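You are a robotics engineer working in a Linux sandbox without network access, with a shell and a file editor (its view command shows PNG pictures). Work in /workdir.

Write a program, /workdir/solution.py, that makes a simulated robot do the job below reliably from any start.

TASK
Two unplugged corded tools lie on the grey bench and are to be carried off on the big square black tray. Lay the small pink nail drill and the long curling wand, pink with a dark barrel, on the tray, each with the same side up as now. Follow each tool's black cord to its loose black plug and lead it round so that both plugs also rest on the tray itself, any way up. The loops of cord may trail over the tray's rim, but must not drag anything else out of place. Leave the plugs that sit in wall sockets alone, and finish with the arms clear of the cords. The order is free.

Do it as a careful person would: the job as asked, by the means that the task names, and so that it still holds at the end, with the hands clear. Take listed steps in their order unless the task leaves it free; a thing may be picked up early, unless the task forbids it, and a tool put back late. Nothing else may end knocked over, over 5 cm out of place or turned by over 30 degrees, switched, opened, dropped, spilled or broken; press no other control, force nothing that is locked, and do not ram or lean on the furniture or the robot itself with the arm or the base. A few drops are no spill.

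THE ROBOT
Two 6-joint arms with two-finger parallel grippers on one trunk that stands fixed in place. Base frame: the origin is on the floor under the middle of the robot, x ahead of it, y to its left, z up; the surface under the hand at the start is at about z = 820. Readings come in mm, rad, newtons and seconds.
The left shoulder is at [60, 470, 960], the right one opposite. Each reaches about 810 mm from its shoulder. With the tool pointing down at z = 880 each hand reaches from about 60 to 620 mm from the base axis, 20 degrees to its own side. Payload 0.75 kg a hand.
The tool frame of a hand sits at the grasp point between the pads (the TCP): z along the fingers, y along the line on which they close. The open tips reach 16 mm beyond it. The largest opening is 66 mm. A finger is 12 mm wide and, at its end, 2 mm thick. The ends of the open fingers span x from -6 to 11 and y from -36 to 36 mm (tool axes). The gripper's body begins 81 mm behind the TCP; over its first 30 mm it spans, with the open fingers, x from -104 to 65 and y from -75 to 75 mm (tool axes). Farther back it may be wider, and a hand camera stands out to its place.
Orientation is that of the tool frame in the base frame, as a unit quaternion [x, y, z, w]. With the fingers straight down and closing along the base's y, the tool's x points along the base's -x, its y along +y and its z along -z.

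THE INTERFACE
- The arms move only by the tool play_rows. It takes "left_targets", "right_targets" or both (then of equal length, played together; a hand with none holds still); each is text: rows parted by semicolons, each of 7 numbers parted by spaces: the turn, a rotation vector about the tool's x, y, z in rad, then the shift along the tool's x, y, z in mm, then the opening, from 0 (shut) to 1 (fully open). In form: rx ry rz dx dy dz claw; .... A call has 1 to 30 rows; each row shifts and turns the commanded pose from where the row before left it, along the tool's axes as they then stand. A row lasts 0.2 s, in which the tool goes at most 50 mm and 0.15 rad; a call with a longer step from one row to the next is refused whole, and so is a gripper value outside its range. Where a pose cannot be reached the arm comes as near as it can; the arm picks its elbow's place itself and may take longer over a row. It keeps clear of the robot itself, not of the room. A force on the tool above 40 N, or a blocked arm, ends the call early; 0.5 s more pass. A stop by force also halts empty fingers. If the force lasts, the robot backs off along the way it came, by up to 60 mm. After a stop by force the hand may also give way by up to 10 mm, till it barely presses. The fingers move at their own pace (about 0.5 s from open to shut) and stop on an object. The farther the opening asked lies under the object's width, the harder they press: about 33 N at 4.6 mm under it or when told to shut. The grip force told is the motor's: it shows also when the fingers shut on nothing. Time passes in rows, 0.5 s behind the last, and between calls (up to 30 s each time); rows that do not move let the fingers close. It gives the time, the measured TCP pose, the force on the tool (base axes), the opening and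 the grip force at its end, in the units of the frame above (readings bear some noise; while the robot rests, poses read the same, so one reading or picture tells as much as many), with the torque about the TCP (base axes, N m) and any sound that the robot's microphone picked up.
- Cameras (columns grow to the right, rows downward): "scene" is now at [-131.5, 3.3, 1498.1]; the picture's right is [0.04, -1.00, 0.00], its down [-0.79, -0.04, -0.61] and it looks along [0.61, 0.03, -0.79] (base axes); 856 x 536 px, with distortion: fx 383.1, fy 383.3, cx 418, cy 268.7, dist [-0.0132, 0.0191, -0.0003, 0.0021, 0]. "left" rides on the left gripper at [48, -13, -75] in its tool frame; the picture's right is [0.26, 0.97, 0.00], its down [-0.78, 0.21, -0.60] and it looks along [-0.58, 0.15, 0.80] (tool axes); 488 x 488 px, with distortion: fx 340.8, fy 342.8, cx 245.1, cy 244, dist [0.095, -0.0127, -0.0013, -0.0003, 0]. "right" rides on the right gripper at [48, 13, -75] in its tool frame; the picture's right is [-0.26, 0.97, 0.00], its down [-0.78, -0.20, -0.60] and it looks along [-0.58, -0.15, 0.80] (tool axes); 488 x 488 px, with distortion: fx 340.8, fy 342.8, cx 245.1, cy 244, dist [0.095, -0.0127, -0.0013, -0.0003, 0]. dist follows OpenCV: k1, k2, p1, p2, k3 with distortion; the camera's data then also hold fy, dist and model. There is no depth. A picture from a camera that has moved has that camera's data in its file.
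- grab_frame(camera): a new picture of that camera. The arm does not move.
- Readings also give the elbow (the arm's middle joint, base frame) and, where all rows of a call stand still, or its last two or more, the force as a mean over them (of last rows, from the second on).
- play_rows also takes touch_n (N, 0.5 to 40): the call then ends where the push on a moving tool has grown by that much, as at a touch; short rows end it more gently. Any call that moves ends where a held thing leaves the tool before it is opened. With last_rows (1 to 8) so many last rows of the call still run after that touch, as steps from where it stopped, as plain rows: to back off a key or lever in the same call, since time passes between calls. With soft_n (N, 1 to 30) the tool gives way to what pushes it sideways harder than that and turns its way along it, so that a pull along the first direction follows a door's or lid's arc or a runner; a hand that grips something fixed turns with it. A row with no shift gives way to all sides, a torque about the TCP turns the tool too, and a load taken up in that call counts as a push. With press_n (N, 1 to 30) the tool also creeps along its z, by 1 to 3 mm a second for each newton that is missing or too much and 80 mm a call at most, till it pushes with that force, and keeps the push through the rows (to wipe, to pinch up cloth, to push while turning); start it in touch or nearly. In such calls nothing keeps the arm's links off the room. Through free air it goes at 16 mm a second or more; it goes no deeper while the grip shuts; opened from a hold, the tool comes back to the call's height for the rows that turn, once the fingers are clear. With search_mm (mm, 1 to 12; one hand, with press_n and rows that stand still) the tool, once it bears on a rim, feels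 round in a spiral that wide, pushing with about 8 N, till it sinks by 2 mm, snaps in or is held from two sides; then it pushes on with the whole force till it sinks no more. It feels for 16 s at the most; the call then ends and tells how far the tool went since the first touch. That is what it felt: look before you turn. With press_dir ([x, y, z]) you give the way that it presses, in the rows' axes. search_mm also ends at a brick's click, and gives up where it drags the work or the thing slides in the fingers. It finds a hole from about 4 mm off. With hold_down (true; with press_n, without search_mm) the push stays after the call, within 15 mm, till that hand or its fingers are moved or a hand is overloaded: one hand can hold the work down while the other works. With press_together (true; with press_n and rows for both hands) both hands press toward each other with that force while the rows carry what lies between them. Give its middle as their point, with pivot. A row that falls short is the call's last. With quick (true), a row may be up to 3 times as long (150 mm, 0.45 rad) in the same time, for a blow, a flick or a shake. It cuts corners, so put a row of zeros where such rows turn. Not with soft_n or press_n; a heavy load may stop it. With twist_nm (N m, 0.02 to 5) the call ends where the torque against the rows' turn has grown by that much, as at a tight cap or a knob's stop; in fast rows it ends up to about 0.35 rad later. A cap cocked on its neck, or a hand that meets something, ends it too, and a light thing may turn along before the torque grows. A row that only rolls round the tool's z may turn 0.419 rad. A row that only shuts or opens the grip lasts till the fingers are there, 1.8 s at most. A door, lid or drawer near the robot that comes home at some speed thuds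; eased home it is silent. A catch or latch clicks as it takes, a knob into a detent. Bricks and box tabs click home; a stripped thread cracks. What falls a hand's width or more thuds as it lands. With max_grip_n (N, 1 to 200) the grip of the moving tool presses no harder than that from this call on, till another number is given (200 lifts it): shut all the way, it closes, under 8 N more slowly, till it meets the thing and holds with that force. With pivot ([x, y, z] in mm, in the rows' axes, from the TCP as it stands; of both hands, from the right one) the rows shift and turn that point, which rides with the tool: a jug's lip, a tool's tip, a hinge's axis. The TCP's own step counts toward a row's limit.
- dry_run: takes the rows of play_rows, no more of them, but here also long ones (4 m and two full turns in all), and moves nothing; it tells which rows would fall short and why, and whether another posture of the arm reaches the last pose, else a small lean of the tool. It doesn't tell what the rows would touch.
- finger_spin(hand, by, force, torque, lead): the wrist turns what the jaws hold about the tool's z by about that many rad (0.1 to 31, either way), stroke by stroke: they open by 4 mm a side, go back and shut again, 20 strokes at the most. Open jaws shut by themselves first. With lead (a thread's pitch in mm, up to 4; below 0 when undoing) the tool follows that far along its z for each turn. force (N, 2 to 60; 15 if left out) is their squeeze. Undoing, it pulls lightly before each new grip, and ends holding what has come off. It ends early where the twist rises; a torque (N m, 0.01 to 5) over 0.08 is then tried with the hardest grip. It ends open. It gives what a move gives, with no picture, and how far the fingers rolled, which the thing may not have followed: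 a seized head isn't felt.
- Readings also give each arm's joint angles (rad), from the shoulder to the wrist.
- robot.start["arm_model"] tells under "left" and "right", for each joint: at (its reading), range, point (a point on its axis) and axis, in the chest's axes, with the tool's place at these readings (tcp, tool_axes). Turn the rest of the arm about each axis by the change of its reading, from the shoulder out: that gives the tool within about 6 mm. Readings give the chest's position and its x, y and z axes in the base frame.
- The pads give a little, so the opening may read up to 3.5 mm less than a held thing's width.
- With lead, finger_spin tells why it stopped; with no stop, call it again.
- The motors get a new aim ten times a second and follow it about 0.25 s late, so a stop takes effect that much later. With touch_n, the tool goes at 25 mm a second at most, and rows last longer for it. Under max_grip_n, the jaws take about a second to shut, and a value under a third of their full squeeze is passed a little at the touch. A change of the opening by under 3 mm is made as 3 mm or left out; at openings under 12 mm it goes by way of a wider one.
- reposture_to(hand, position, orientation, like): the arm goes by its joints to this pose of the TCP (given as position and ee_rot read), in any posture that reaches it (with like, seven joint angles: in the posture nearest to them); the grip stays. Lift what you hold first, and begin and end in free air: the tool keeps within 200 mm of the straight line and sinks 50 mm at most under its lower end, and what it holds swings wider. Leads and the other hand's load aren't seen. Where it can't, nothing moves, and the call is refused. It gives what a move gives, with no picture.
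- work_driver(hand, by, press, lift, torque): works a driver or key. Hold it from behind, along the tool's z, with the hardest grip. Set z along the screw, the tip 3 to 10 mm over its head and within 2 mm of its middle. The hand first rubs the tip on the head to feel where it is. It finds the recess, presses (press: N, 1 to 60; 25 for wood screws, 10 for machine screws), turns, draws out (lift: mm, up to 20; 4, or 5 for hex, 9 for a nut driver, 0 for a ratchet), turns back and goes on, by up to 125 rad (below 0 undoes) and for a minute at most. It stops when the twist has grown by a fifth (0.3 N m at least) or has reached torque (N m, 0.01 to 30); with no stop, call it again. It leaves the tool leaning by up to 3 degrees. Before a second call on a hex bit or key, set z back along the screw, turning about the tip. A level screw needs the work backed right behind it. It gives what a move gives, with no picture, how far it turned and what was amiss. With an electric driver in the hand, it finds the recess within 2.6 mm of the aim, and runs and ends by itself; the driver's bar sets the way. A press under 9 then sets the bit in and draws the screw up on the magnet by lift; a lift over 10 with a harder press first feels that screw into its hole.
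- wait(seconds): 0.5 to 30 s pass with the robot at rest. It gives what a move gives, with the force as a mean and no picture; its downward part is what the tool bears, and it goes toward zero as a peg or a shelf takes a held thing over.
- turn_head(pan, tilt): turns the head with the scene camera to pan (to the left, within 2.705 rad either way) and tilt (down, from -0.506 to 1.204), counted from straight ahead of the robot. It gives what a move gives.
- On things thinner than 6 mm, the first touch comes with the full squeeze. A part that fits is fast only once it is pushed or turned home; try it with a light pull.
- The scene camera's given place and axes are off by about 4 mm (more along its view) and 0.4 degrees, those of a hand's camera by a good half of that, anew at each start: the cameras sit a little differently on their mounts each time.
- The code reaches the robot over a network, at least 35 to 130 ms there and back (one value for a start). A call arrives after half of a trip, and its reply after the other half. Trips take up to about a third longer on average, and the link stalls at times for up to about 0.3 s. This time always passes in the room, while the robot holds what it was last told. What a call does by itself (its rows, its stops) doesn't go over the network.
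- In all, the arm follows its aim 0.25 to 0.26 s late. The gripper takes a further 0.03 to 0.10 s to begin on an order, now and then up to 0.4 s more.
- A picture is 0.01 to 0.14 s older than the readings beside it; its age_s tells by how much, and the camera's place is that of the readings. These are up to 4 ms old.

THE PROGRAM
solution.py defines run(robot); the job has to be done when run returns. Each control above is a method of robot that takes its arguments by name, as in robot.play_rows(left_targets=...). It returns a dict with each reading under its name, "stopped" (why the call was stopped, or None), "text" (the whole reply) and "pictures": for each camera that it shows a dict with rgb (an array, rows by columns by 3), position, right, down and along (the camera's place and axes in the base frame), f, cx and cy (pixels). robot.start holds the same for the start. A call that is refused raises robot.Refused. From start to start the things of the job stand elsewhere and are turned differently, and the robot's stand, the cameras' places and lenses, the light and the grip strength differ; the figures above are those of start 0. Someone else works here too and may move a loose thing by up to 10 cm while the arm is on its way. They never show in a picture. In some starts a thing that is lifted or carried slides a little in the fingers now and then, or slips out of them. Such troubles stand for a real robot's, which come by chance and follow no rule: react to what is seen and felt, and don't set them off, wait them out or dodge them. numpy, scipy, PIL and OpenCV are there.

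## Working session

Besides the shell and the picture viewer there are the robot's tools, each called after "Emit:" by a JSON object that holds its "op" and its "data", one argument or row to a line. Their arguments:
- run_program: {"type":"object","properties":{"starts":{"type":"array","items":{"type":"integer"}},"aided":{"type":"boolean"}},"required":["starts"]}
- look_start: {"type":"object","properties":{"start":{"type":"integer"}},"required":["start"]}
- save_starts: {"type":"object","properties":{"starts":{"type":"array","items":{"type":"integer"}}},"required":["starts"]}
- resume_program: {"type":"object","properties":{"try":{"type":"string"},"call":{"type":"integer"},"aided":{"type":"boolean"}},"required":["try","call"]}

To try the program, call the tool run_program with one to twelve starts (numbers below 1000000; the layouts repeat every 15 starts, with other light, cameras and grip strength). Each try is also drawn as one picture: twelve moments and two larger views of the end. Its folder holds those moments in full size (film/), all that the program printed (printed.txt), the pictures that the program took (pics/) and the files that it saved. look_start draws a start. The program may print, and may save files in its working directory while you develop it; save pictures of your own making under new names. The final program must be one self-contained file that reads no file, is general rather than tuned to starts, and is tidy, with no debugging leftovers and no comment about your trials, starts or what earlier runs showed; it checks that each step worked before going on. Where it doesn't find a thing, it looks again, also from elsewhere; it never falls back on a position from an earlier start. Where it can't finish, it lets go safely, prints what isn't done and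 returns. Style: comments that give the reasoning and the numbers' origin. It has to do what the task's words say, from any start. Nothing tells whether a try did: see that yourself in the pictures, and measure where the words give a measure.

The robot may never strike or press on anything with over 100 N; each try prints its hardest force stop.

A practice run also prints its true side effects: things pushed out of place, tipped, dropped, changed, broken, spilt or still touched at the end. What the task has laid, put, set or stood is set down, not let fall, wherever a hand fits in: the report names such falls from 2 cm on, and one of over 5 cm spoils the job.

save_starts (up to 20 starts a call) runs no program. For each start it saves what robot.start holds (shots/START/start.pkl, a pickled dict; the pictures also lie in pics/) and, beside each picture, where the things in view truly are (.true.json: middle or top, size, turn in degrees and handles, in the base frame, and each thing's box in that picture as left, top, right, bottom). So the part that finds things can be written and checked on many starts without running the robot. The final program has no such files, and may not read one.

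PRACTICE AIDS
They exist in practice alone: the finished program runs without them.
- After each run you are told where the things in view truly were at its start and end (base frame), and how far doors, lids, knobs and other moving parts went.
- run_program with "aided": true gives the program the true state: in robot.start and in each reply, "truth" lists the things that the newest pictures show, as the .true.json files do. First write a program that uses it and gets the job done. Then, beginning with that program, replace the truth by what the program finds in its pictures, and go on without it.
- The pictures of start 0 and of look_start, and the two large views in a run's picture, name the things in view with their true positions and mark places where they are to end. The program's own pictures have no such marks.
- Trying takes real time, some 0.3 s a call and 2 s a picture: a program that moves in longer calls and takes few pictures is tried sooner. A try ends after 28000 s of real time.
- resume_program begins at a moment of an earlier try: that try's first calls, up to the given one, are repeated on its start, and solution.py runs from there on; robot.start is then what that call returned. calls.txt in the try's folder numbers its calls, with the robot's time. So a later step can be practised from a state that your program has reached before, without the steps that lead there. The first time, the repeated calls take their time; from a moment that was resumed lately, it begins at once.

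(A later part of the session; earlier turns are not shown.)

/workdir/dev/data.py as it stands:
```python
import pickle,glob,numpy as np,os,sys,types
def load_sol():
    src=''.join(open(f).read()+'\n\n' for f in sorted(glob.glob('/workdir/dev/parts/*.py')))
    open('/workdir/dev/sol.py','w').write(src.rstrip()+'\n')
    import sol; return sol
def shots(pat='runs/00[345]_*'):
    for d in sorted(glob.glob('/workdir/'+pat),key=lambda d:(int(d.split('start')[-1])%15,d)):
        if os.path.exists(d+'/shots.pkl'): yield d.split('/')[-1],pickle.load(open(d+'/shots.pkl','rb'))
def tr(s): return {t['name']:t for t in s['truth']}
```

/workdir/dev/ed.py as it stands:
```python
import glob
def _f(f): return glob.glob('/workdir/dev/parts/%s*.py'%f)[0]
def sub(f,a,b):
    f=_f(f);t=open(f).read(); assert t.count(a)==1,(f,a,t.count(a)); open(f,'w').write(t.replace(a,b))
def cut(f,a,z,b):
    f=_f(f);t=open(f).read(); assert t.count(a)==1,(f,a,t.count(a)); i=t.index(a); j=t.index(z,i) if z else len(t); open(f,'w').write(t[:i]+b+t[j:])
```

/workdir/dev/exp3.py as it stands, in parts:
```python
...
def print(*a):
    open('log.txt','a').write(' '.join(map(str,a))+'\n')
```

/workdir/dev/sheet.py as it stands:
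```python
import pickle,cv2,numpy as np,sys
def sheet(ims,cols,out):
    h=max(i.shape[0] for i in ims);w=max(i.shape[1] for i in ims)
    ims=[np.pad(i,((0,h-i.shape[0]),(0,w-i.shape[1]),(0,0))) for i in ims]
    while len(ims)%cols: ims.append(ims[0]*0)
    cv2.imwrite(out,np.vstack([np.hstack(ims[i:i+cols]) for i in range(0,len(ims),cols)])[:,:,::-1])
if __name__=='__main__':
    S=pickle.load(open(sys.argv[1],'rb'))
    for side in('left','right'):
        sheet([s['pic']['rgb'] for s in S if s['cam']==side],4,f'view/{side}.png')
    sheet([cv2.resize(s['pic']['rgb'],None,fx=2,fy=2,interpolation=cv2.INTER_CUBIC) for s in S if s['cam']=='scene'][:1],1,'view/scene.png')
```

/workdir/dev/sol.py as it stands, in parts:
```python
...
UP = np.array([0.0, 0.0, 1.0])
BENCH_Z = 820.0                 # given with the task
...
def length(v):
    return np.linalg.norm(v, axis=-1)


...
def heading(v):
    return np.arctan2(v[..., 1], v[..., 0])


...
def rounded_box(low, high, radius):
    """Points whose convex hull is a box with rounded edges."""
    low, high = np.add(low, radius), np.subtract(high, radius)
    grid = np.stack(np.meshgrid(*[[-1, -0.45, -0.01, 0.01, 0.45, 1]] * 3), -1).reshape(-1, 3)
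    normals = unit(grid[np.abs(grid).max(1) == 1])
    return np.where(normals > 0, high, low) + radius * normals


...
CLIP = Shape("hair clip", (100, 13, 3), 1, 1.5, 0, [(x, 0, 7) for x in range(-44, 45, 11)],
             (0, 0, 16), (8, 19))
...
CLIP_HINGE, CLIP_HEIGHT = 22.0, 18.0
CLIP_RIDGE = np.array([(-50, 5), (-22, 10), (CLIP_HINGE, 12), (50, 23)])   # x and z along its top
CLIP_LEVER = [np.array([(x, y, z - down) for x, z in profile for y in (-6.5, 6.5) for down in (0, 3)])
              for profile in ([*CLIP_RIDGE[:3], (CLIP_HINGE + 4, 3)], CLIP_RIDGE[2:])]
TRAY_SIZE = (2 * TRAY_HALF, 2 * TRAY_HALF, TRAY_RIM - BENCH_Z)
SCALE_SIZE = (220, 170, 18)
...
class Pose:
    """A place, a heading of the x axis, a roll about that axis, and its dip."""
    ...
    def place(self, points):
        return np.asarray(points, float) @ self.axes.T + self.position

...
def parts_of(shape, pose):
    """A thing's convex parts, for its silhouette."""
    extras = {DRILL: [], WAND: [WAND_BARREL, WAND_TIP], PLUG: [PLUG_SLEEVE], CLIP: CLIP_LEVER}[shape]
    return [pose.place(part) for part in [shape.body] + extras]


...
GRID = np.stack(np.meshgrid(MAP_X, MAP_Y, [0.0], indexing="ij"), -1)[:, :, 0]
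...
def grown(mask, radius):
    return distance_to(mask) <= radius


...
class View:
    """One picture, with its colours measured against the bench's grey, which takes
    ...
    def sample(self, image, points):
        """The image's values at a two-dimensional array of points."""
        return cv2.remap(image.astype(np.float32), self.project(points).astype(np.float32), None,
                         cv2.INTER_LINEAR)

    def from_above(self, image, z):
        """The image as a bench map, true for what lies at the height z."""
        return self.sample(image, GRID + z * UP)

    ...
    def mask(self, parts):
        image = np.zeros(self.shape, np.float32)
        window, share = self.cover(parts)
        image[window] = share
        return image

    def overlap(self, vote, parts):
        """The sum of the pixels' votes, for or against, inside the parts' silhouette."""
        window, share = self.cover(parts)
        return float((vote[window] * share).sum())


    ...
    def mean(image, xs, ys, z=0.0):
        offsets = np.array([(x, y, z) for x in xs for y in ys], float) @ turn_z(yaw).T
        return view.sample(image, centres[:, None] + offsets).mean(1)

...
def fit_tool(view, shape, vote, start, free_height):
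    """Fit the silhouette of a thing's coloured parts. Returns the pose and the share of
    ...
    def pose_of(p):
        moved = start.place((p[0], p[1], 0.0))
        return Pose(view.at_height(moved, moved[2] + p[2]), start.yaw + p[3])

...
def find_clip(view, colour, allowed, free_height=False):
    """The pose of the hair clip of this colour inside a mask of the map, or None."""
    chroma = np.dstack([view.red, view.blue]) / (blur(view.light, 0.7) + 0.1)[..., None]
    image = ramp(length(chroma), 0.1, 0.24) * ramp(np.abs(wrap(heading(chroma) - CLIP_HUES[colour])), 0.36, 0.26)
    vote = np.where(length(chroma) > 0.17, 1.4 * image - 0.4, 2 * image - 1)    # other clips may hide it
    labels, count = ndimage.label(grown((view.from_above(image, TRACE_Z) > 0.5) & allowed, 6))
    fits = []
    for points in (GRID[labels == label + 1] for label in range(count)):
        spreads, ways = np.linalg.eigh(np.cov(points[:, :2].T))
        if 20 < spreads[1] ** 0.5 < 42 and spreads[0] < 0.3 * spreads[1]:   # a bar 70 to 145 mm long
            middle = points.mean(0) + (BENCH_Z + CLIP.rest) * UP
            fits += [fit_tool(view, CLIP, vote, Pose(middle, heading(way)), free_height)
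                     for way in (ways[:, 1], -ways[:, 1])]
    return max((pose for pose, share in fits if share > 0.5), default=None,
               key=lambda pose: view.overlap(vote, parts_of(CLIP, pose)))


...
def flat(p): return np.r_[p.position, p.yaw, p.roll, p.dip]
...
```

View /workdir/view/a.png

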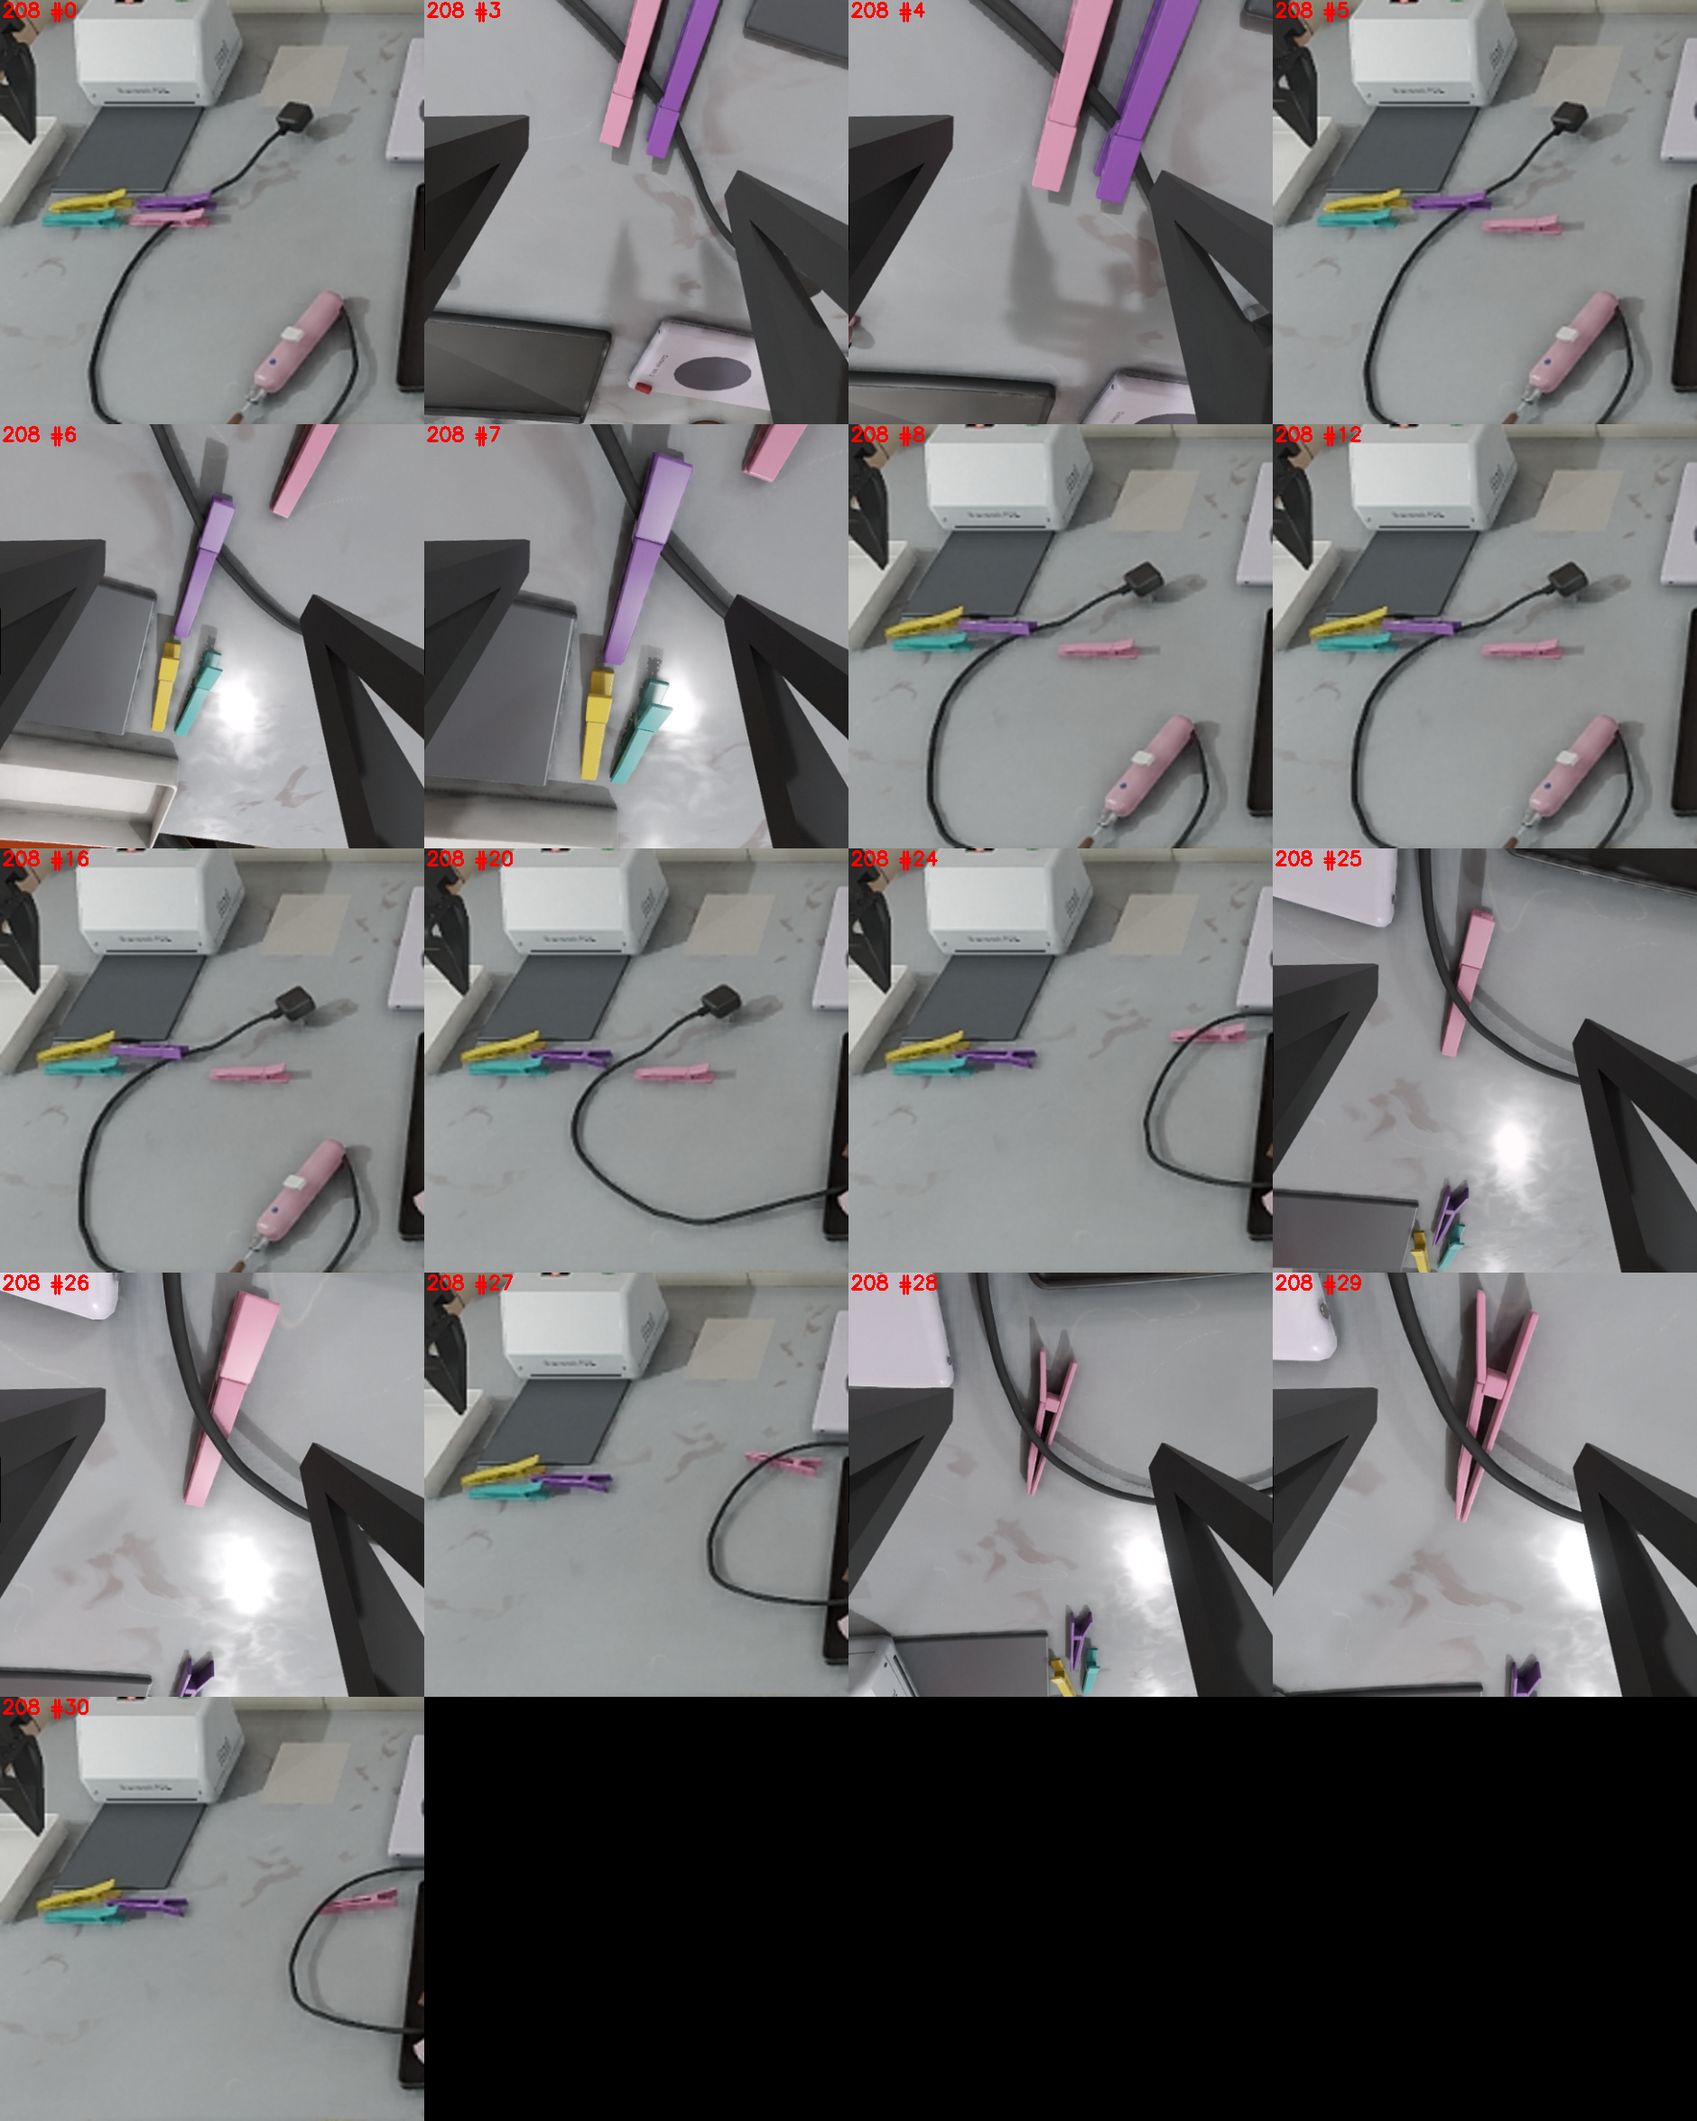

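```bash
cd /workdir/dev && for f in ../runs/028_start208 ../runs/022_start163 ../runs/028_start206 ../runs/022_start161; do echo $f; awk '/UNTHREAD/{p=1;print substr($0,1,40);next} /^roll|doubts|pairs/{p=0} p&&/\]\]\)\)/{print} p&&/ w (2[0-9]|[0-9]|1[0-9])\./{print} /doubts/&&n++<4{print}' $f/log.txt | sed 's/ q \[[^]]*\]//' | cut -c1-150; done; cat parts/65_reach.py
```

```text
../runs/028_start208
doubts [0, 0] [('pi', 484, 497, -92), ('pu', 512, 499, -89), ('te', 482, 607, -92), ('ye', 514, 609, -84)]
UNTHREAD pink (np.float64(3.816750030128
       [ 168.68,  -93.56,    0.  ]])) 34.00 [[-6.0, 2.0, 0.0], [-9.0, -103.0, 0.0]]
    left 18.70 [477. 475. 879.] [ 1.4 -1.4  3.3] F [2.0, 0.3, 6.5] w 5.40 
    left 20.70 [477. 470. 843.] [ 3.5 -0.9  8.1] F [3.2, 0.4, 13.0] w 5.40 
    left 24.50 [467. 368. 843.] [2.4 1.4 8. ] F [-12.2, 6.2, 7.9] w 5.40 
    left 26.50 [470. 369. 978.] [ -1.3   0.2 -15.2] F [1.6, -1.3, -7.8] w 5.40 
doubts [0, 0] [('pi', 473, 397, -93), ('pu', 513, 498, -90), ('te', 482, 607, -92), ('ye', 514, 609, -84)]
UNTHREAD purple (np.float64(34.548479031
       [ 135.94,  -63.94,    0.  ]])) 10.12 [[-13.0, 13.0, 0.0], [-13.0, 46.0, 0.0]]
    left 43.60 [511. 491. 878.] [ 1.6 -5.7  3.3] F [1.6, 0.2, 5.8] w 27.70 
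    left 44.80 [508. 492. 835.] [ 3.4 -6.4  7.4] F [4.7, -1.5, 13.8] w 28.10 
    left 46.00 [508. 492. 835.] [ 4.6 -6.4  8.5] F [0.3, -0.2, 12.5] w 10.40 
    left 48.20 [495. 538. 835.] [  4.3 -13.1   6. ] F [-6.3, -6.3, 8.5] w 3.20 
    left 49.40 [495. 538. 835.] [  4.8 -10.4   6.6] F [-3.8, -3.7, 9.6] w 27.40 
    left 51.50 [500. 527. 970.] [ -3.1  -2.8 -18.7] F [1.1, -0.7, -7.7] w 28.10 
doubts [0, 0] [('pi', 473, 396, -92), ('pu', 513, 538, -96), ('te', 483, 607, -91), ('ye', 517, 631, -75)]
doubts [0, 0] [('pi', 473, 396, -93), ('pu', 513, 537, -96), ('te', 483, 608, -91), ('ye', 518, 631, -74)]
../runs/022_start163
doubts [0, 0] [('pi', 502, 515, -92), ('pu', 531, 516, -89), ('te', 501, 626, -91), ('ye', 533, 628, -85)]
UNTHREAD pink (np.float64(10.83682137418
       [ 168.14,  -88.08,    0.  ]])) 34.00 [[-5.0, 3.0, 0.0], [-8.0, -108.0, 0.0]]
    left 19.20 [480. 469. 877.] [-0.1 -3.7  2. ] F [2.8, -0.9, 5.1] w 4.10 
    left 21.00 [479. 469. 842.] [ 3.6 -3.5  8.1] F [1.6, -0.4, 11.5] w 4.30 
    left 24.90 [470. 361. 842.] [2.7 0.1 7.7] F [-11.3, 5.7, 6.7] w 4.30 
    left 26.90 [473. 361. 978.] [ -2.   -1.4 -14. ] F [0.0, -0.3, -8.3] w 4.10 
doubts [0, 0] [('pi', 489, 407, -93), ('pu', 530, 516, -90), ('te', 500, 626, -90), ('ye', 533, 629, -84)]
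UNTHREAD purple (np.float64(33.150707536
       [ 138.42,  -66.42,    0.  ]])) 1.53 [[-11.0, 11.0, 0.0], [-11.0, 45.0, 0.0]]
    left 43.70 [509. 505. 875.] [ 2.2 -4.   3.4] F [2.5, -0.2, 5.2] w 28.10 
    left 44.90 [505. 503. 834.] [ 1.6 -2.2  4.2] F [2.2, 1.6, 5.4] w 28.10 
    left 46.00 [505. 503. 834.] [ 1.7 -2.7  2.9] F [6.2, 1.8, 7.4] w 11.90 
    left 48.20 [495. 548. 834.] [ 0.6 -9.9  2.2] F [-13.2, -4.0, 5.8] w 11.90 
    left 49.40 [495. 548. 834.] [ 2.  -8.5  2.4] F [-11.6, -4.8, 3.4] w 27.50 
    left 51.40 [497. 540. 969.] [ -2.3  -3.5 -20.1] F [1.5, -0.5, -8.1] w 27.80 
doubts [0, 0] [('pi', 489, 407, -93), ('pu', 520, 554, -91), ('te', 501, 627, -92), ('ye', 533, 653, -85)]
doubts [0, 0] [('pi', 489, 407, -93), ('pu', 520, 554, -91), ('te', 501, 627, -92), ('ye', 532, 653, -84)]
../runs/028_start206
doubts [0, 0] [('pi', 471, 494, -92), ('pu', 499, 495, -90), ('te', 470, 604, -91), ('ye', 501, 604, -83)]
UNTHREAD teal (np.float64(33.35140895652
       [ 182.41, -146.4 ,    0.  ]])) 4.30 [[-27.0, 2.0, 0.0], [-26.0, 42.0, 0.0]]
    left 18.90 [482. 601. 880.] [ 0.2 -1.   2.8] F [-1.0, 0.1, 4.8] w 28.10 
    left 20.30 [482. 601. 833.] [ 1.6 -1.7  2.9] F [2.9, 1.7, 6.5] w 28.10 
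    left 21.60 [482. 601. 833.] [ 1.6 -1.7  2.4] F [5.3, 2.2, 9.5] w 11.80 
    left 24.20 [456. 644. 833.] [ 1.4 -8.6  2. ] F [-13.7, -8.1, 5.0] w 11.80 
    left 25.40 [456. 644. 833.] [-1.3 -7.4  2.2] F [-17.9, -8.5, 8.4] w 27.00 
    left 27.40 [454. 636. 968.] [ -1.4  -2.8 -17.6] F [-1.4, -1.7, -8.3] w 27.80 
doubts [0, 0] [('pi', 471, 494, -92), ('pu', 499, 496, -90), ('te', 446, 640, -91), ('ye', 501, 604, -84)]
UNTHREAD yellow (np.float64(39.560155255
       [ 148.57, -136.76,    0.  ]])) 7.77 [[-3.0, 0.0, 0.0], [-7.0, 35.0, 0.0]]
    left 44.40 [515. 597. 881.] [ 0.2 -1.3  0.8] F [3.4, 0.8, 6.5] w 27.80 
    left 45.90 [512. 598. 836.] [ 2.5 -3.   3.3] F [4.4, 1.1, 5.4] w 27.80 
    left 47.10 [512. 598. 836.] [ 2.2 -3.   3.1] F [2.0, 0.4, 6.1] w 9.60 
    left 48.90 [506. 634. 836.] [ 1.9 -6.7  2.6] F [-15.0, -7.7, 3.8] w 9.60 
    left 50.10 [506. 634. 836.] [ 0.3 -5.2 -0.1] F [-16.0, -6.9, 1.7] w 27.80 
    left 52.10 [506. 628. 971.] [ -2.6  -2.4 -22.3] F [-0.2, -0.3, -8.4] w 27.80 
doubts [0, 0] [('pi', 471, 494, -91), ('pu', 499, 495, -90), ('te', 446, 640, -91), ('ye', 495, 638, -83)]
doubts [0, 0] [('pi', 471, 494, -92), ('pu', 499, 495, -90), ('te', 446, 641, -91), ('ye', 496, 638, -83)]
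../runs/022_start161
doubts [0, 0] [('pi', 485, 492, -93), ('pu', 511, 493, -90), ('te', 484, 602, -91), ('ye', 515, 602, -83)]
UNTHREAD teal (np.float64(35.31524162797
       [ 181.64, -142.27,    0.  ]])) 6.24 [[-20.0, 2.0, 0.0], [-19.0, 38.0, 0.0]]
    left 19.90 [482. 597. 882.] [ 0.6 -1.   0.3] F [3.9, 1.7, 5.7] w 28.10 
    left 21.30 [480. 600. 837.] [ 1.6 -3.8  0.9] F [-5.5, -1.4, 3.2] w 28.10 
    left 22.40 [480. 600. 837.] [ 0.9 -3.9 -0.6] F [-5.8, -2.2, 1.2] w 11.80 
    left 24.80 [460. 638. 837.] [-1.1 -7.3 -1.4] F [-13.0, -6.9, 1.1] w 11.80 
    left 26.00 [460. 638. 837.] [-2.3 -6.6 -1.3] F [-13.8, -6.2, 5.2] w 27.40 
    left 28.00 [458. 632. 972.] [ -1.9  -4.  -18.5] F [-1.2, 0.8, -8.2] w 27.70 
doubts [0, 0] [('pi', 485, 492, -93), ('pu', 511, 492, -90), ('te', 464, 637, -93), ('ye', 514, 602, -84)]
UNTHREAD yellow (np.float64(41.400035978
       [ 150.84, -136.47,    0.  ]])) 5.81 [[0.0, 0.0, 0.0], [-4.0, 31.0, 0.0]]
    left 45.10 [511. 600. 885.] [-0.2 -1.5  0.4] F [3.2, 1.6, 6.5] w 27.70 
    left 46.50 [509. 600. 838.] [-0.1 -2.4  0.2] F [4.5, 0.8, 5.1] w 27.70 
    left 47.70 [509. 600. 838.] [-0.2 -2.4 -0.1] F [-0.2, 0.3, 5.8] w 11.80 
    left 49.50 [506. 631. 838.] [ 0.7 -7.3 -0.6] F [-14.7, -7.5, 3.2] w 11.80 
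    left 50.60 [506. 631. 838.] [-0.1 -5.  -1.4] F [-1.6, -0.5, 5.5] w 27.70 
    left 52.60 [506. 626. 972.] [ -3.2  -2.6 -22.8] F [-1.0, -1.4, -8.3] w 27.70 
doubts [0, 0] [('pi', 485, 491, -94), ('pu', 511, 492, -91), ('te', 465, 637, -92), ('ye', 511, 629, -84)]
doubts [0, 0] [('pi', 485, 492, -93), ('pu', 511, 492, -90), ('te', 464, 637, -93), ('ye', 510, 629, -85)]
# ---------------------------------------------------------------- what the arms can do

UPPER_ARM, FOREARM, HAND = 306.0, 300.0, 200.0      # from the robot's arm model
WRIST_REACH = 570.0     # of 606: stretched further, the joints' friction passes for a collision
DOWN = np.diag([-1.0, 1.0, -1.0])

# The fingers' backs and the corners of the gripper's body and camera, in the tool frame.
HAND_POINTS = np.array([(x, y, -40) for x in (-15, 20) for y in (-52, 52)]
                       + [(x, y, -81) for x in (-45, 45) for y in (-75, 0, 75)]
                       + [(-104, 0, -95), (70, 0, -70), (0, 0, -200)], float)


def shoulder_of(side):
    """Side is 1 for the left arm and -1 for the right one."""
    return np.array([60.0, 0.0, 960.0]) + np.multiply.outer(side, (0.0, 470.0, 0.0))


def within_reach(side, position, axes):
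    """The hand's axes, leant away from the shoulder just enough for the wrist to reach."""
    out, fingers = position - shoulder_of(side), axes[..., 2]
    far = length(out)
    allowed = np.arccos(np.clip((far ** 2 + HAND ** 2 - WRIST_REACH ** 2) / (2 * HAND * far), -1, 1))
    actual = np.arccos(np.clip((fingers * out).sum(-1) / far, -1, 1))
    return turn(unit(np.cross(fingers, out)) * np.maximum(actual - allowed, 0)[..., None]) @ axes


def posture(side, positions, axes):
    """The wrist's place from the shoulder and its three joints' angles, with the elbow up,
    along paths of the hand."""
    wrist = positions - HAND * axes[..., 2] - shoulder_of(side)
    far = length(wrist)
    slope = np.arcsin(wrist[..., 2] / far) - np.arccos(
        np.clip((far ** 2 + FOREARM ** 2 - UPPER_ARM ** 2) / (2 * far * FOREARM), -1, 1))
    forearm = along(heading(wrist)) * np.cos(slope)[..., None] + np.multiply.outer(np.sin(slope), UP)
    level, hinge = along(heading(wrist) + np.pi / 2), unit(np.cross(forearm, axes[..., 2]))
    bend = np.arccos(np.clip((forearm * axes[..., 2]).sum(-1), -1, 1))
    twist = np.arccos(np.clip((level * hinge).sum(-1), -1, 1))
    roll = np.unwrap(np.arctan2((hinge * axes[..., 0]).sum(-1), (hinge * axes[..., 1]).sum(-1)))
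    return wrist, twist, bend, np.abs(roll)


def strain(side, positions, axes):
    """A cost for paths of the hand; infinite where a joint would come near its end or
    the wrist would pass through straight."""
    wrist, twist, bend, roll = posture(side, positions, axes)
    far = length(wrist)
    barred = ((far > WRIST_REACH + 2) | (far < 150) | (twist > 1.3) | (bend < 0.33) | (bend > 2.05)
              | (roll > 2.8) | (np.abs(heading(wrist)) > 1.9) | (length(wrist[..., :2]) < 110))
    return np.where(barred, np.inf, 0.3 * ramp(far, 540, 570) + 0.6 * ramp(bend, 0.55, 0.33)
                    + 0.5 * ramp(roll, 2.4, 2.8) + 0.5 * ramp(twist, 0.7, 1.3)).max(-1)
```

```bash
cd /workdir/dev && cat > t37.py <<'E'
from data import *
import cv2
from sheet import sheet
m=load_sol()
ims=[]
for pat,idx,col in (('028*208',(28,29,26,25),'pink'),('028*208',(7,4),'purple')):
  d,S=next(shots('runs/'+pat))
  grey=[s['grey'] for s in S if s['cam']=='left' and 'grey' in s][0]
  for i in idx:
    v=m.View(S[i]['pic'],np.zeros((1,3)),grey)
    p=m.find_clip(v,col,np.ones(m.GRID.shape[:2],bool),True)
    xs=np.arange(-60,60,1/7.);ys=np.arange(-25,25,1/7.)
    pts=p.place(np.stack(np.broadcast_arrays(xs[None],ys[:,None],11.),-1))
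    im=np.dstack([v.sample(S[i]['pic']['rgb'][...,k],pts) for k in range(3)]).astype('u1')
    im[::35,::5]=(255,255,0);im[::5,::70]=(255,255,0);ims.append(im);print(i,m.flat(p))
sheet(ims,2,'../view/a.png')
E
python t37.py; python - <<'E'
import json,glob
t=json.load(open(sorted(glob.glob('/workdir/shots/0/pics/*scene*.true.json'))[0]))
t=t if isinstance(t,list) else t.get('things',t)
print([x for x in t if 'clip' in x['name']][:2])
E
```

```text
28 [541.14054606 279.14950724 820.5         -1.88847022   0.
   0.        ]
29 [537.50573054 276.22660315 821.5         -1.88726128   0.
   0.        ]
26 [541.81444973 266.07367687 821.          -1.63744492   0.
   0.        ]
25 [545.56184706 267.73294005 824.5         -1.62907365   0.
   0.        ]
7 [510.06641202 495.97074965 822.5         -1.63605226   0.
   0.        ]
4 [510.10491351 498.48967956 822.5         -1.65372263   0.
   0.        ]
[{'name': 'sectioning clip lever', 'centre': [480.0, 447.0, 832.0], 'handles': [[478.0, 403.0, 841.0]], 'moves': 'turns', 'axis': [1.0, -0.05, 0.0], 'pivot': [479.0, 425.0, 831.0], 'now': -0.0, 'shut_open': [0.0, 30.0], 'box': [224, 227, 263, 232]}, {'name': 'sectioning clip', 'centre': [480.0, 447.0, 821.0], 'size': [100.0, 13.0, 3.0], 'yaw': -93.0, 'tilt': 0, 'foot_top_z': [820.0, 823.0], 'box': [224, 232, 264, 236]}]
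```

View /workdir/view/a.png

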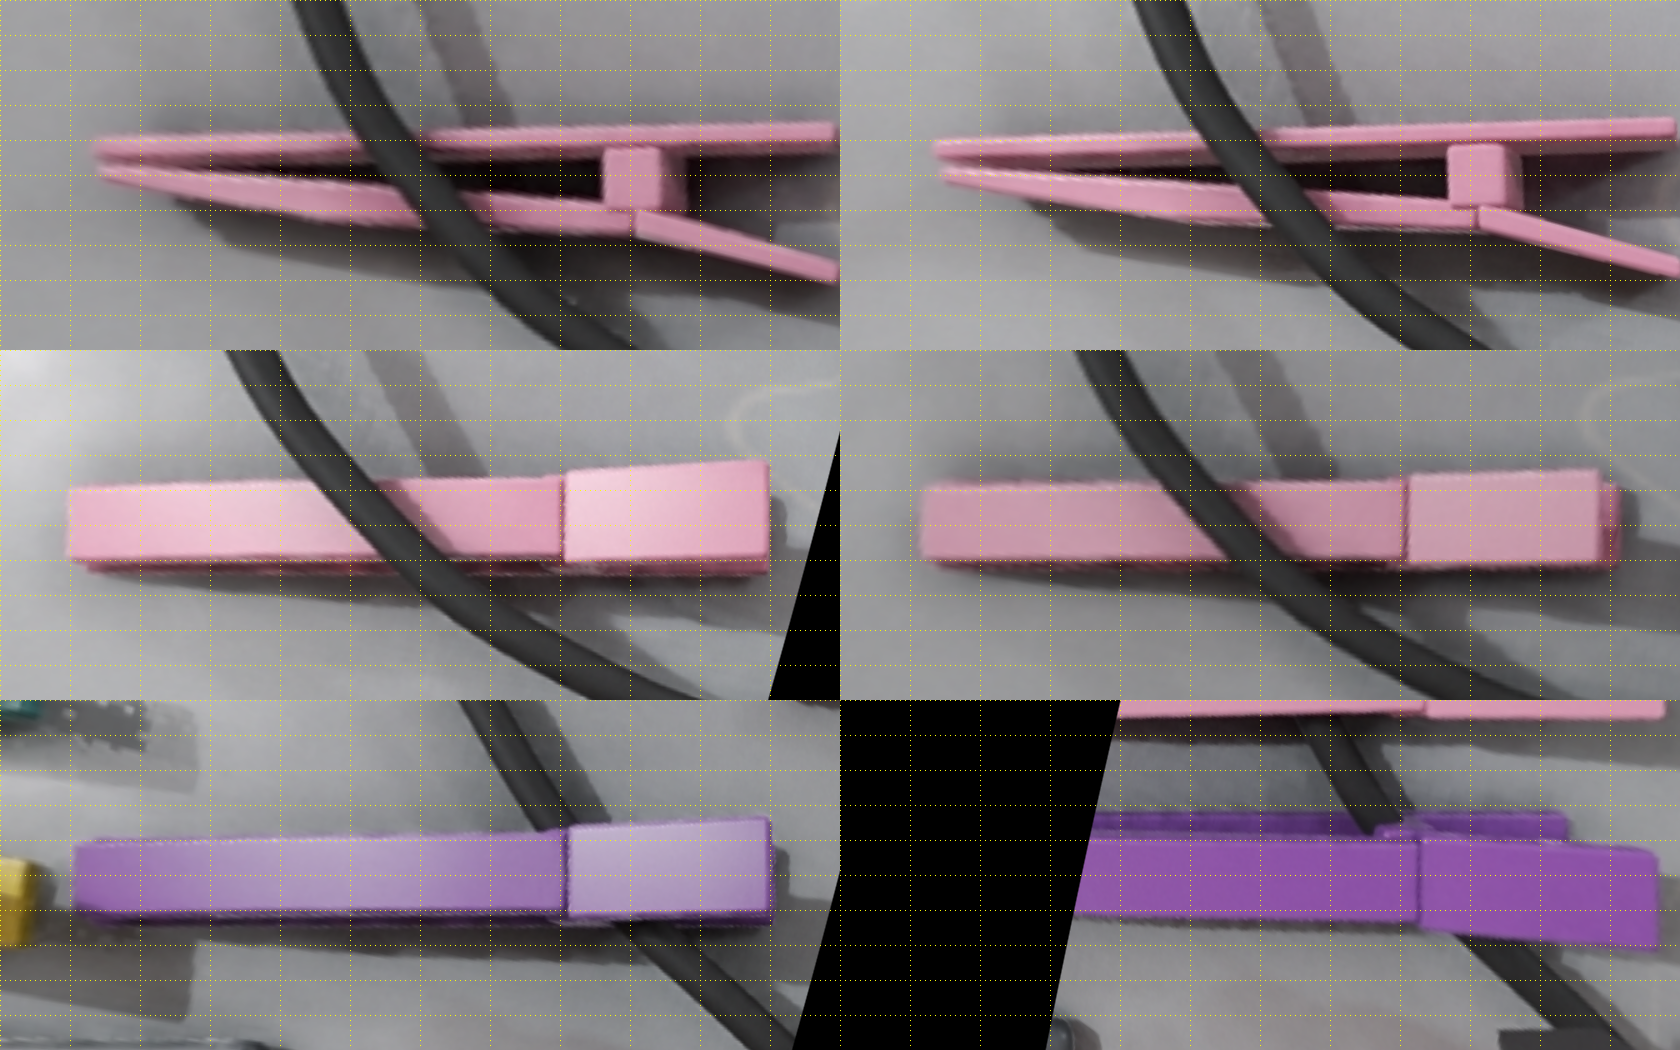

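```bash
cd /workdir/dev && cat > e10.py <<'E'
from ed import *
cut('10','CLIP_RIDGE = ','TRAY_SIZE = ','''CLIP_RIDGE = np.array([(-50, 5.5), (-14, 11), (CLIP_HINGE, 13.5), (50, 22)])    # x and z along its top
CLIP_LEVER = [np.array([(x, y, z - CLIP.rest - down) for x, z in CLIP_RIDGE[k:k + 2] for y in (-6, 6)
                        for down in (0, 3)]) for k in range(3)] + [rounded_box((18, -6, 0), (26, 6, 10), 1)]
''')
sub('30','start.yaw + p[3])','start.yaw + p[3], start.roll)')
cut('30','            middle = points.mean(0)','    return max((pose for','''            for roll in (0.0, np.pi / 2, -np.pi / 2):       # upright, or tipped onto a side
                for way in (ways[:, 1], -ways[:, 1]):
                    middle = Pose(points.mean(0) + (BENCH_Z + 6.5) * UP, heading(way), roll)
                    start = Pose(middle.place((0, 0, -5)), middle.yaw, roll)
                    fits.append(fit_tool(view, CLIP, vote, start, free_height))
    global FITS; FITS = [(view.overlap(vote, parts_of(CLIP, p)), s, p) for p, s in fits]  #DEV
''')
E
python e10.py; cat > t38.py <<'E'
from data import *
import cv2,time
m=load_sol()
middle = (m.GRID[..., 0] > 260) & (m.GRID[..., 0] < 700) & (np.abs(m.GRID[..., 1]) < 540)
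pts=m.GRID[middle][::13] + m.BENCH_Z * m.UP
free=(m.GRID[..., 0] > 260) & (m.GRID[..., 0] < 700)&(m.GRID[...,1]>150)
def show(v,col,al,fh):
    p=m.find_clip(v,col,al,fh)
    if p is None: return '%s -'%col[:2]
    F=[f for f in m.FITS if m.length(f[2].position-p.position)<40]
    u=max(f[0] for f in F if f[2].roll==0);s=max(f[0] for f in F if f[2].roll)
    return '%s %d,%d,%d r%d %.2f'%(col[:2],*p.position[:2],np.degrees(p.yaw),np.degrees(p.roll),s/u)
for pat in sys.argv[1:]:
 for d,S in shots('runs/'+pat):
    V=[i for i,s in enumerate(S) if s['tag']=='survey' and 'tools' in s]
    if not V: continue
    for i in V if '208' in d else V[-1:]:
        s=S[i];v=m.View(s['pic'],pts);t=time.time()
        cov=np.max([v.mask(m.parts_of(sh,m.Pose(s['tools'][sh.name][:3],s['tools'][sh.name][3]))) for sh in(m.WAND,m.DRILL)],0)
        al=free&~m.grown(v.from_above(cov,m.TRACE_Z)>.5,16)
        print(d[:3],d[9:],i,' | '.join(show(v,c,al,False) for c in m.CLIP_HUES),[(*x['centre'][:2],x['tilt']) for x in s.get('truth') or [] if x['name']=='sectioning clip' and x['tilt']>10] or '')
    if '208' in d or '199' in d:
        grey=[s['grey'] for s in S if s['cam']=='left' and 'grey' in s][0]
        for i,s in enumerate(S):
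            if s['cam']=='left' and s['tag']=='' and i>2:
                v=m.View(s['pic'],np.zeros((1,3)),grey);print('  hand',i,' | '.join(show(v,c,m.length((m.GRID-v.eye)[...,:2])<200,True) for c in m.CLIP_HUES))
E
time python t38.py '028*' '02[247]*' '01[26]*'
```

```text
028 198 30 pi 539,547,-90 r0 0.95 | pu 567,548,-88 r0 0.96 | te 537,657,-92 r0 0.93 | ye 569,660,-84 r0 0.96 
028 199 34 pi 523,436,-91 r0 0.95 | pu 552,437,-89 r0 0.97 | te 472,436,-79 r0 0.97 | ye 557,557,-72 r90 1.00 
  hand 3 pi 531,443,-92 r0 0.59 | pu 557,443,-90 r0 0.66 | te 531,552,-91 r0 0.65 | ye 557,551,-84 r0 0.73
  hand 4 pi 531,445,-92 r0 0.59 | pu 557,447,-89 r0 0.69 | te 530,554,-91 r0 0.62 | ye 556,556,-82 r0 0.78
  hand 6 pi - | pu - | te 495,442,-94 r0 0.97 | ye 557,546,-85 r0 0.50
  hand 7 pi - | pu - | te - | ye 557,550,-85 r0 0.54
  hand 25 pi 527,439,-91 r0 0.79 | pu 555,440,-88 r0 0.86 | te 490,438,-80 r0 0.59 | ye 453,421,-64 r0 0.65
  hand 26 pi 529,443,-90 r0 0.84 | pu 556,444,-88 r0 0.86 | te 491,442,-80 r0 0.59 | ye 454,424,-65 r0 0.78
  hand 28 pi 527,440,-91 r0 0.80 | pu 555,440,-88 r0 0.86 | te 483,439,-80 r0 0.58 | ye 453,421,-65 r0 0.64
  hand 29 pi 528,444,-90 r0 0.87 | pu - | te 483,442,-79 r0 0.58 | ye 453,424,-65 r0 0.72
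  hand 31 pi 526,439,-90 r0 0.91 | pu - | te 475,438,-79 r0 0.80 | ye 450,420,-64 r0 0.58
  hand 32 pi - | pu - | te 475,442,-78 r0 0.85 | ye 450,425,-62 r0 0.63
028 202 18 pi 525,539,-92 r0 0.92 | pu 552,540,-89 r0 0.94 | te 523,649,-91 r0 0.91 | ye 555,649,-84 r0 0.95 
028 205 21 pi 525,545,-91 r0 0.94 | pu 553,546,-89 r0 0.96 | te 523,654,-92 r0 0.91 | ye 555,657,-84 r0 0.95 
028 206 28 pi 471,494,-91 r0 0.93 | pu 499,495,-90 r0 0.94 | te 456,610,-92 r0 0.90 | ye 495,637,-82 r0 0.98 
028 208 0 pi 484,498,-92 r0 0.93 | pu 512,500,-89 r0 0.96 | te 482,608,-92 r0 0.92 | ye 514,610,-84 r0 0.96 
028 208 5 pi 473,397,-93 r0 0.93 | pu 512,499,-90 r0 0.94 | te 482,608,-92 r0 0.92 | ye 514,610,-83 r0 0.96 
028 208 8 pi 473,396,-93 r0 0.93 | pu 516,538,-89 r90 1.01 | te 483,608,-90 r0 0.93 | ye 511,632,-72 r-90 1.03 
028 208 12 pi 473,396,-93 r0 0.93 | pu 517,539,-89 r90 1.02 | te 483,608,-91 r0 0.93 | ye 521,633,-64 r90 1.03 
028 208 16 pi 473,396,-92 r0 0.93 | pu 517,538,-89 r90 1.01 | te 483,608,-91 r0 0.92 | ye 511,631,-71 r-90 1.03 
028 208 20 pi 473,397,-93 r0 0.93 | pu 507,536,-89 r90 1.08 | te 483,607,-91 r0 0.95 | ye 521,631,-63 r90 1.01 
028 208 24 pi 541,271,-91 r0 0.97 | pu 507,535,-89 r90 1.07 | te 483,608,-91 r0 0.95 | ye 521,631,-63 r90 1.01 
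028 208 27 pi 529,273,-106 r-90 1.05 | pu 507,536,-89 r90 1.07 | te 483,607,-90 r0 0.95 | ye 521,631,-64 r90 1.01 
028 208 30 pi 498,266,-81 r-90 1.00 | pu 507,536,-89 r90 1.07 | te 483,607,-91 r0 0.95 | ye 521,631,-64 r90 1.01 
  hand 3 pi 481,507,-96 r0 0.63 | pu 508,505,-93 r0 0.68 | te - | ye -
  hand 4 pi 482,501,-97 r0 0.69 | pu 509,500,-94 r0 0.80 | te - | ye -
  hand 6 pi - | pu 512,498,-93 r0 0.53 | te - | ye -
  hand 7 pi - | pu 510,495,-94 r0 0.59 | te 485,629,-93 r0 0.78 | ye 516,598,-88 r0 0.52
  hand 25 pi 545,267,-93 r0 0.47 | pu - | te - | ye -
  hand 26 pi 541,266,-93 r0 0.55 | pu - | te - | ye -
  hand 28 pi 534,270,-109 r-90 1.18 | pu - | te - | ye -
  hand 29 pi 530,268,-109 r-90 1.08 | pu - | te - | ye -
024 180 18 pi 466,453,-94 r0 0.92 | pu 495,449,-90 r0 0.93 | te 464,558,-92 r0 0.93 | ye 496,559,-83 r0 0.96 
024 181 18 pi 493,498,-92 r0 0.93 | pu 522,499,-90 r0 0.94 | te 491,608,-91 r0 0.94 | ye 524,610,-83 r0 0.97 
027 182 21 pi 479,555,-92 r0 0.92 | pu 507,556,-89 r0 0.95 | te 477,666,-91 r0 0.91 | ye 509,667,-84 r0 0.96 
024 183 22 pi 527,541,-92 r0 0.92 | pu 556,542,-90 r0 0.94 | te 526,651,-91 r0 0.91 | ye 559,652,-84 r0 0.96 
022 169 35 pi 543,450,-88 r0 0.98 | pu 568,452,-89 r0 0.99 | te 532,579,-90 r0 0.95 | ye 583,576,-67 r90 1.03 
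027 185 20 pi 536,499,-92 r0 0.94 | pu 563,500,-89 r0 0.96 | te 534,609,-93 r0 0.93 | ye 566,610,-83 r0 0.96 
027 186 18 pi 531,556,-91 r0 0.94 | pu 561,557,-90 r0 0.95 | te 531,667,-92 r0 0.93 | ye 563,669,-84 r0 0.97 
022 172 18 pi 541,550,-92 r0 0.93 | pu 569,551,-88 r0 0.96 | te 538,660,-91 r0 0.93 | ye 571,663,-84 r0 0.96 
027 187 67 pi 526,546,-92 r0 0.93 | pu 555,547,-89 r0 0.96 | te 525,657,-92 r0 0.91 | ye 558,658,-84 r0 0.96 
027 188 21 pi 481,494,-93 r0 0.93 | pu 509,497,-89 r0 0.94 | te 466,590,-95 r0 0.93 | ye 494,596,-92 r0 0.93 
024 189 22 pi 476,449,-92 r0 0.93 | pu 503,450,-89 r0 0.95 | te 475,559,-91 r0 0.91 | ye 506,561,-83 r0 0.96 
024 190 24 pi 532,549,-93 r0 0.93 | pu 560,550,-88 r0 0.96 | te 531,659,-92 r0 0.91 | ye 563,661,-84 r0 0.96 
022 161 28 pi 485,492,-92 r0 0.92 | pu 513,493,-90 r0 0.94 | te 472,607,-92 r0 0.90 | ye 510,630,-82 r0 0.96 
024 192 26 pi 536,558,-92 r0 0.93 | pu 564,558,-90 r0 0.97 | te 534,668,-90 r0 0.93 | ye 567,670,-84 r0 0.95 
022 163 37 pi 495,502,-92 r0 0.95 | pu 519,554,-89 r0 0.91 | te 501,629,-92 r0 0.94 | ye 532,653,-84 r0 0.98 
027 194 26 pi 531,505,-91 r0 0.96 | pu 559,506,-89 r0 0.97 | te 528,616,-91 r0 0.93 | ye 561,618,-83 r0 0.99 
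016 122 18 pi 475,534,-92 r0 0.91 | pu 502,535,-89 r0 0.94 | te 473,642,-90 r0 0.90 | ye 504,643,-84 r0 0.94 
012 48 38 pi 523,557,-92 r0 0.93 | pu 552,558,-89 r0 0.95 | te 522,667,-92 r0 0.90 | ye 553,669,-83 r0 0.96 
012 49 22 pi 529,445,-90 r0 0.95 | pu 557,452,-90 r0 0.96 | te 497,395,-103 r0 0.91 | ye 555,560,-85 r0 0.98 
016 110 20 pi 525,494,-92 r0 0.93 | pu 553,495,-89 r0 0.96 | te 521,603,-92 r0 0.94 | ye 554,603,-83 r0 0.96 
016 126 21 pi 533,546,-91 r0 0.92 | pu 561,548,-90 r0 0.94 | te 531,656,-91 r0 0.90 | ye 562,658,-83 r0 0.95 
012 53 22 pi 475,484,-92 r0 0.91 | pu 502,485,-90 r0 0.92 | te 468,587,-93 r0 0.90 | ye 501,592,-84 r0 0.95 
016 129 18 pi 490,442,-92 r0 0.94 | pu 519,443,-90 r0 0.95 | te 490,552,-92 r0 0.93 | ye 521,553,-84 r0 0.97 
012 59 18 pi 518,488,-92 r0 0.93 | pu 546,489,-89 r0 0.95 | te 516,596,-90 r0 0.91 | ye 548,597,-85 r0 0.96 
real	0m39.837s
user	0m35.685s
sys	0m2.009s
```

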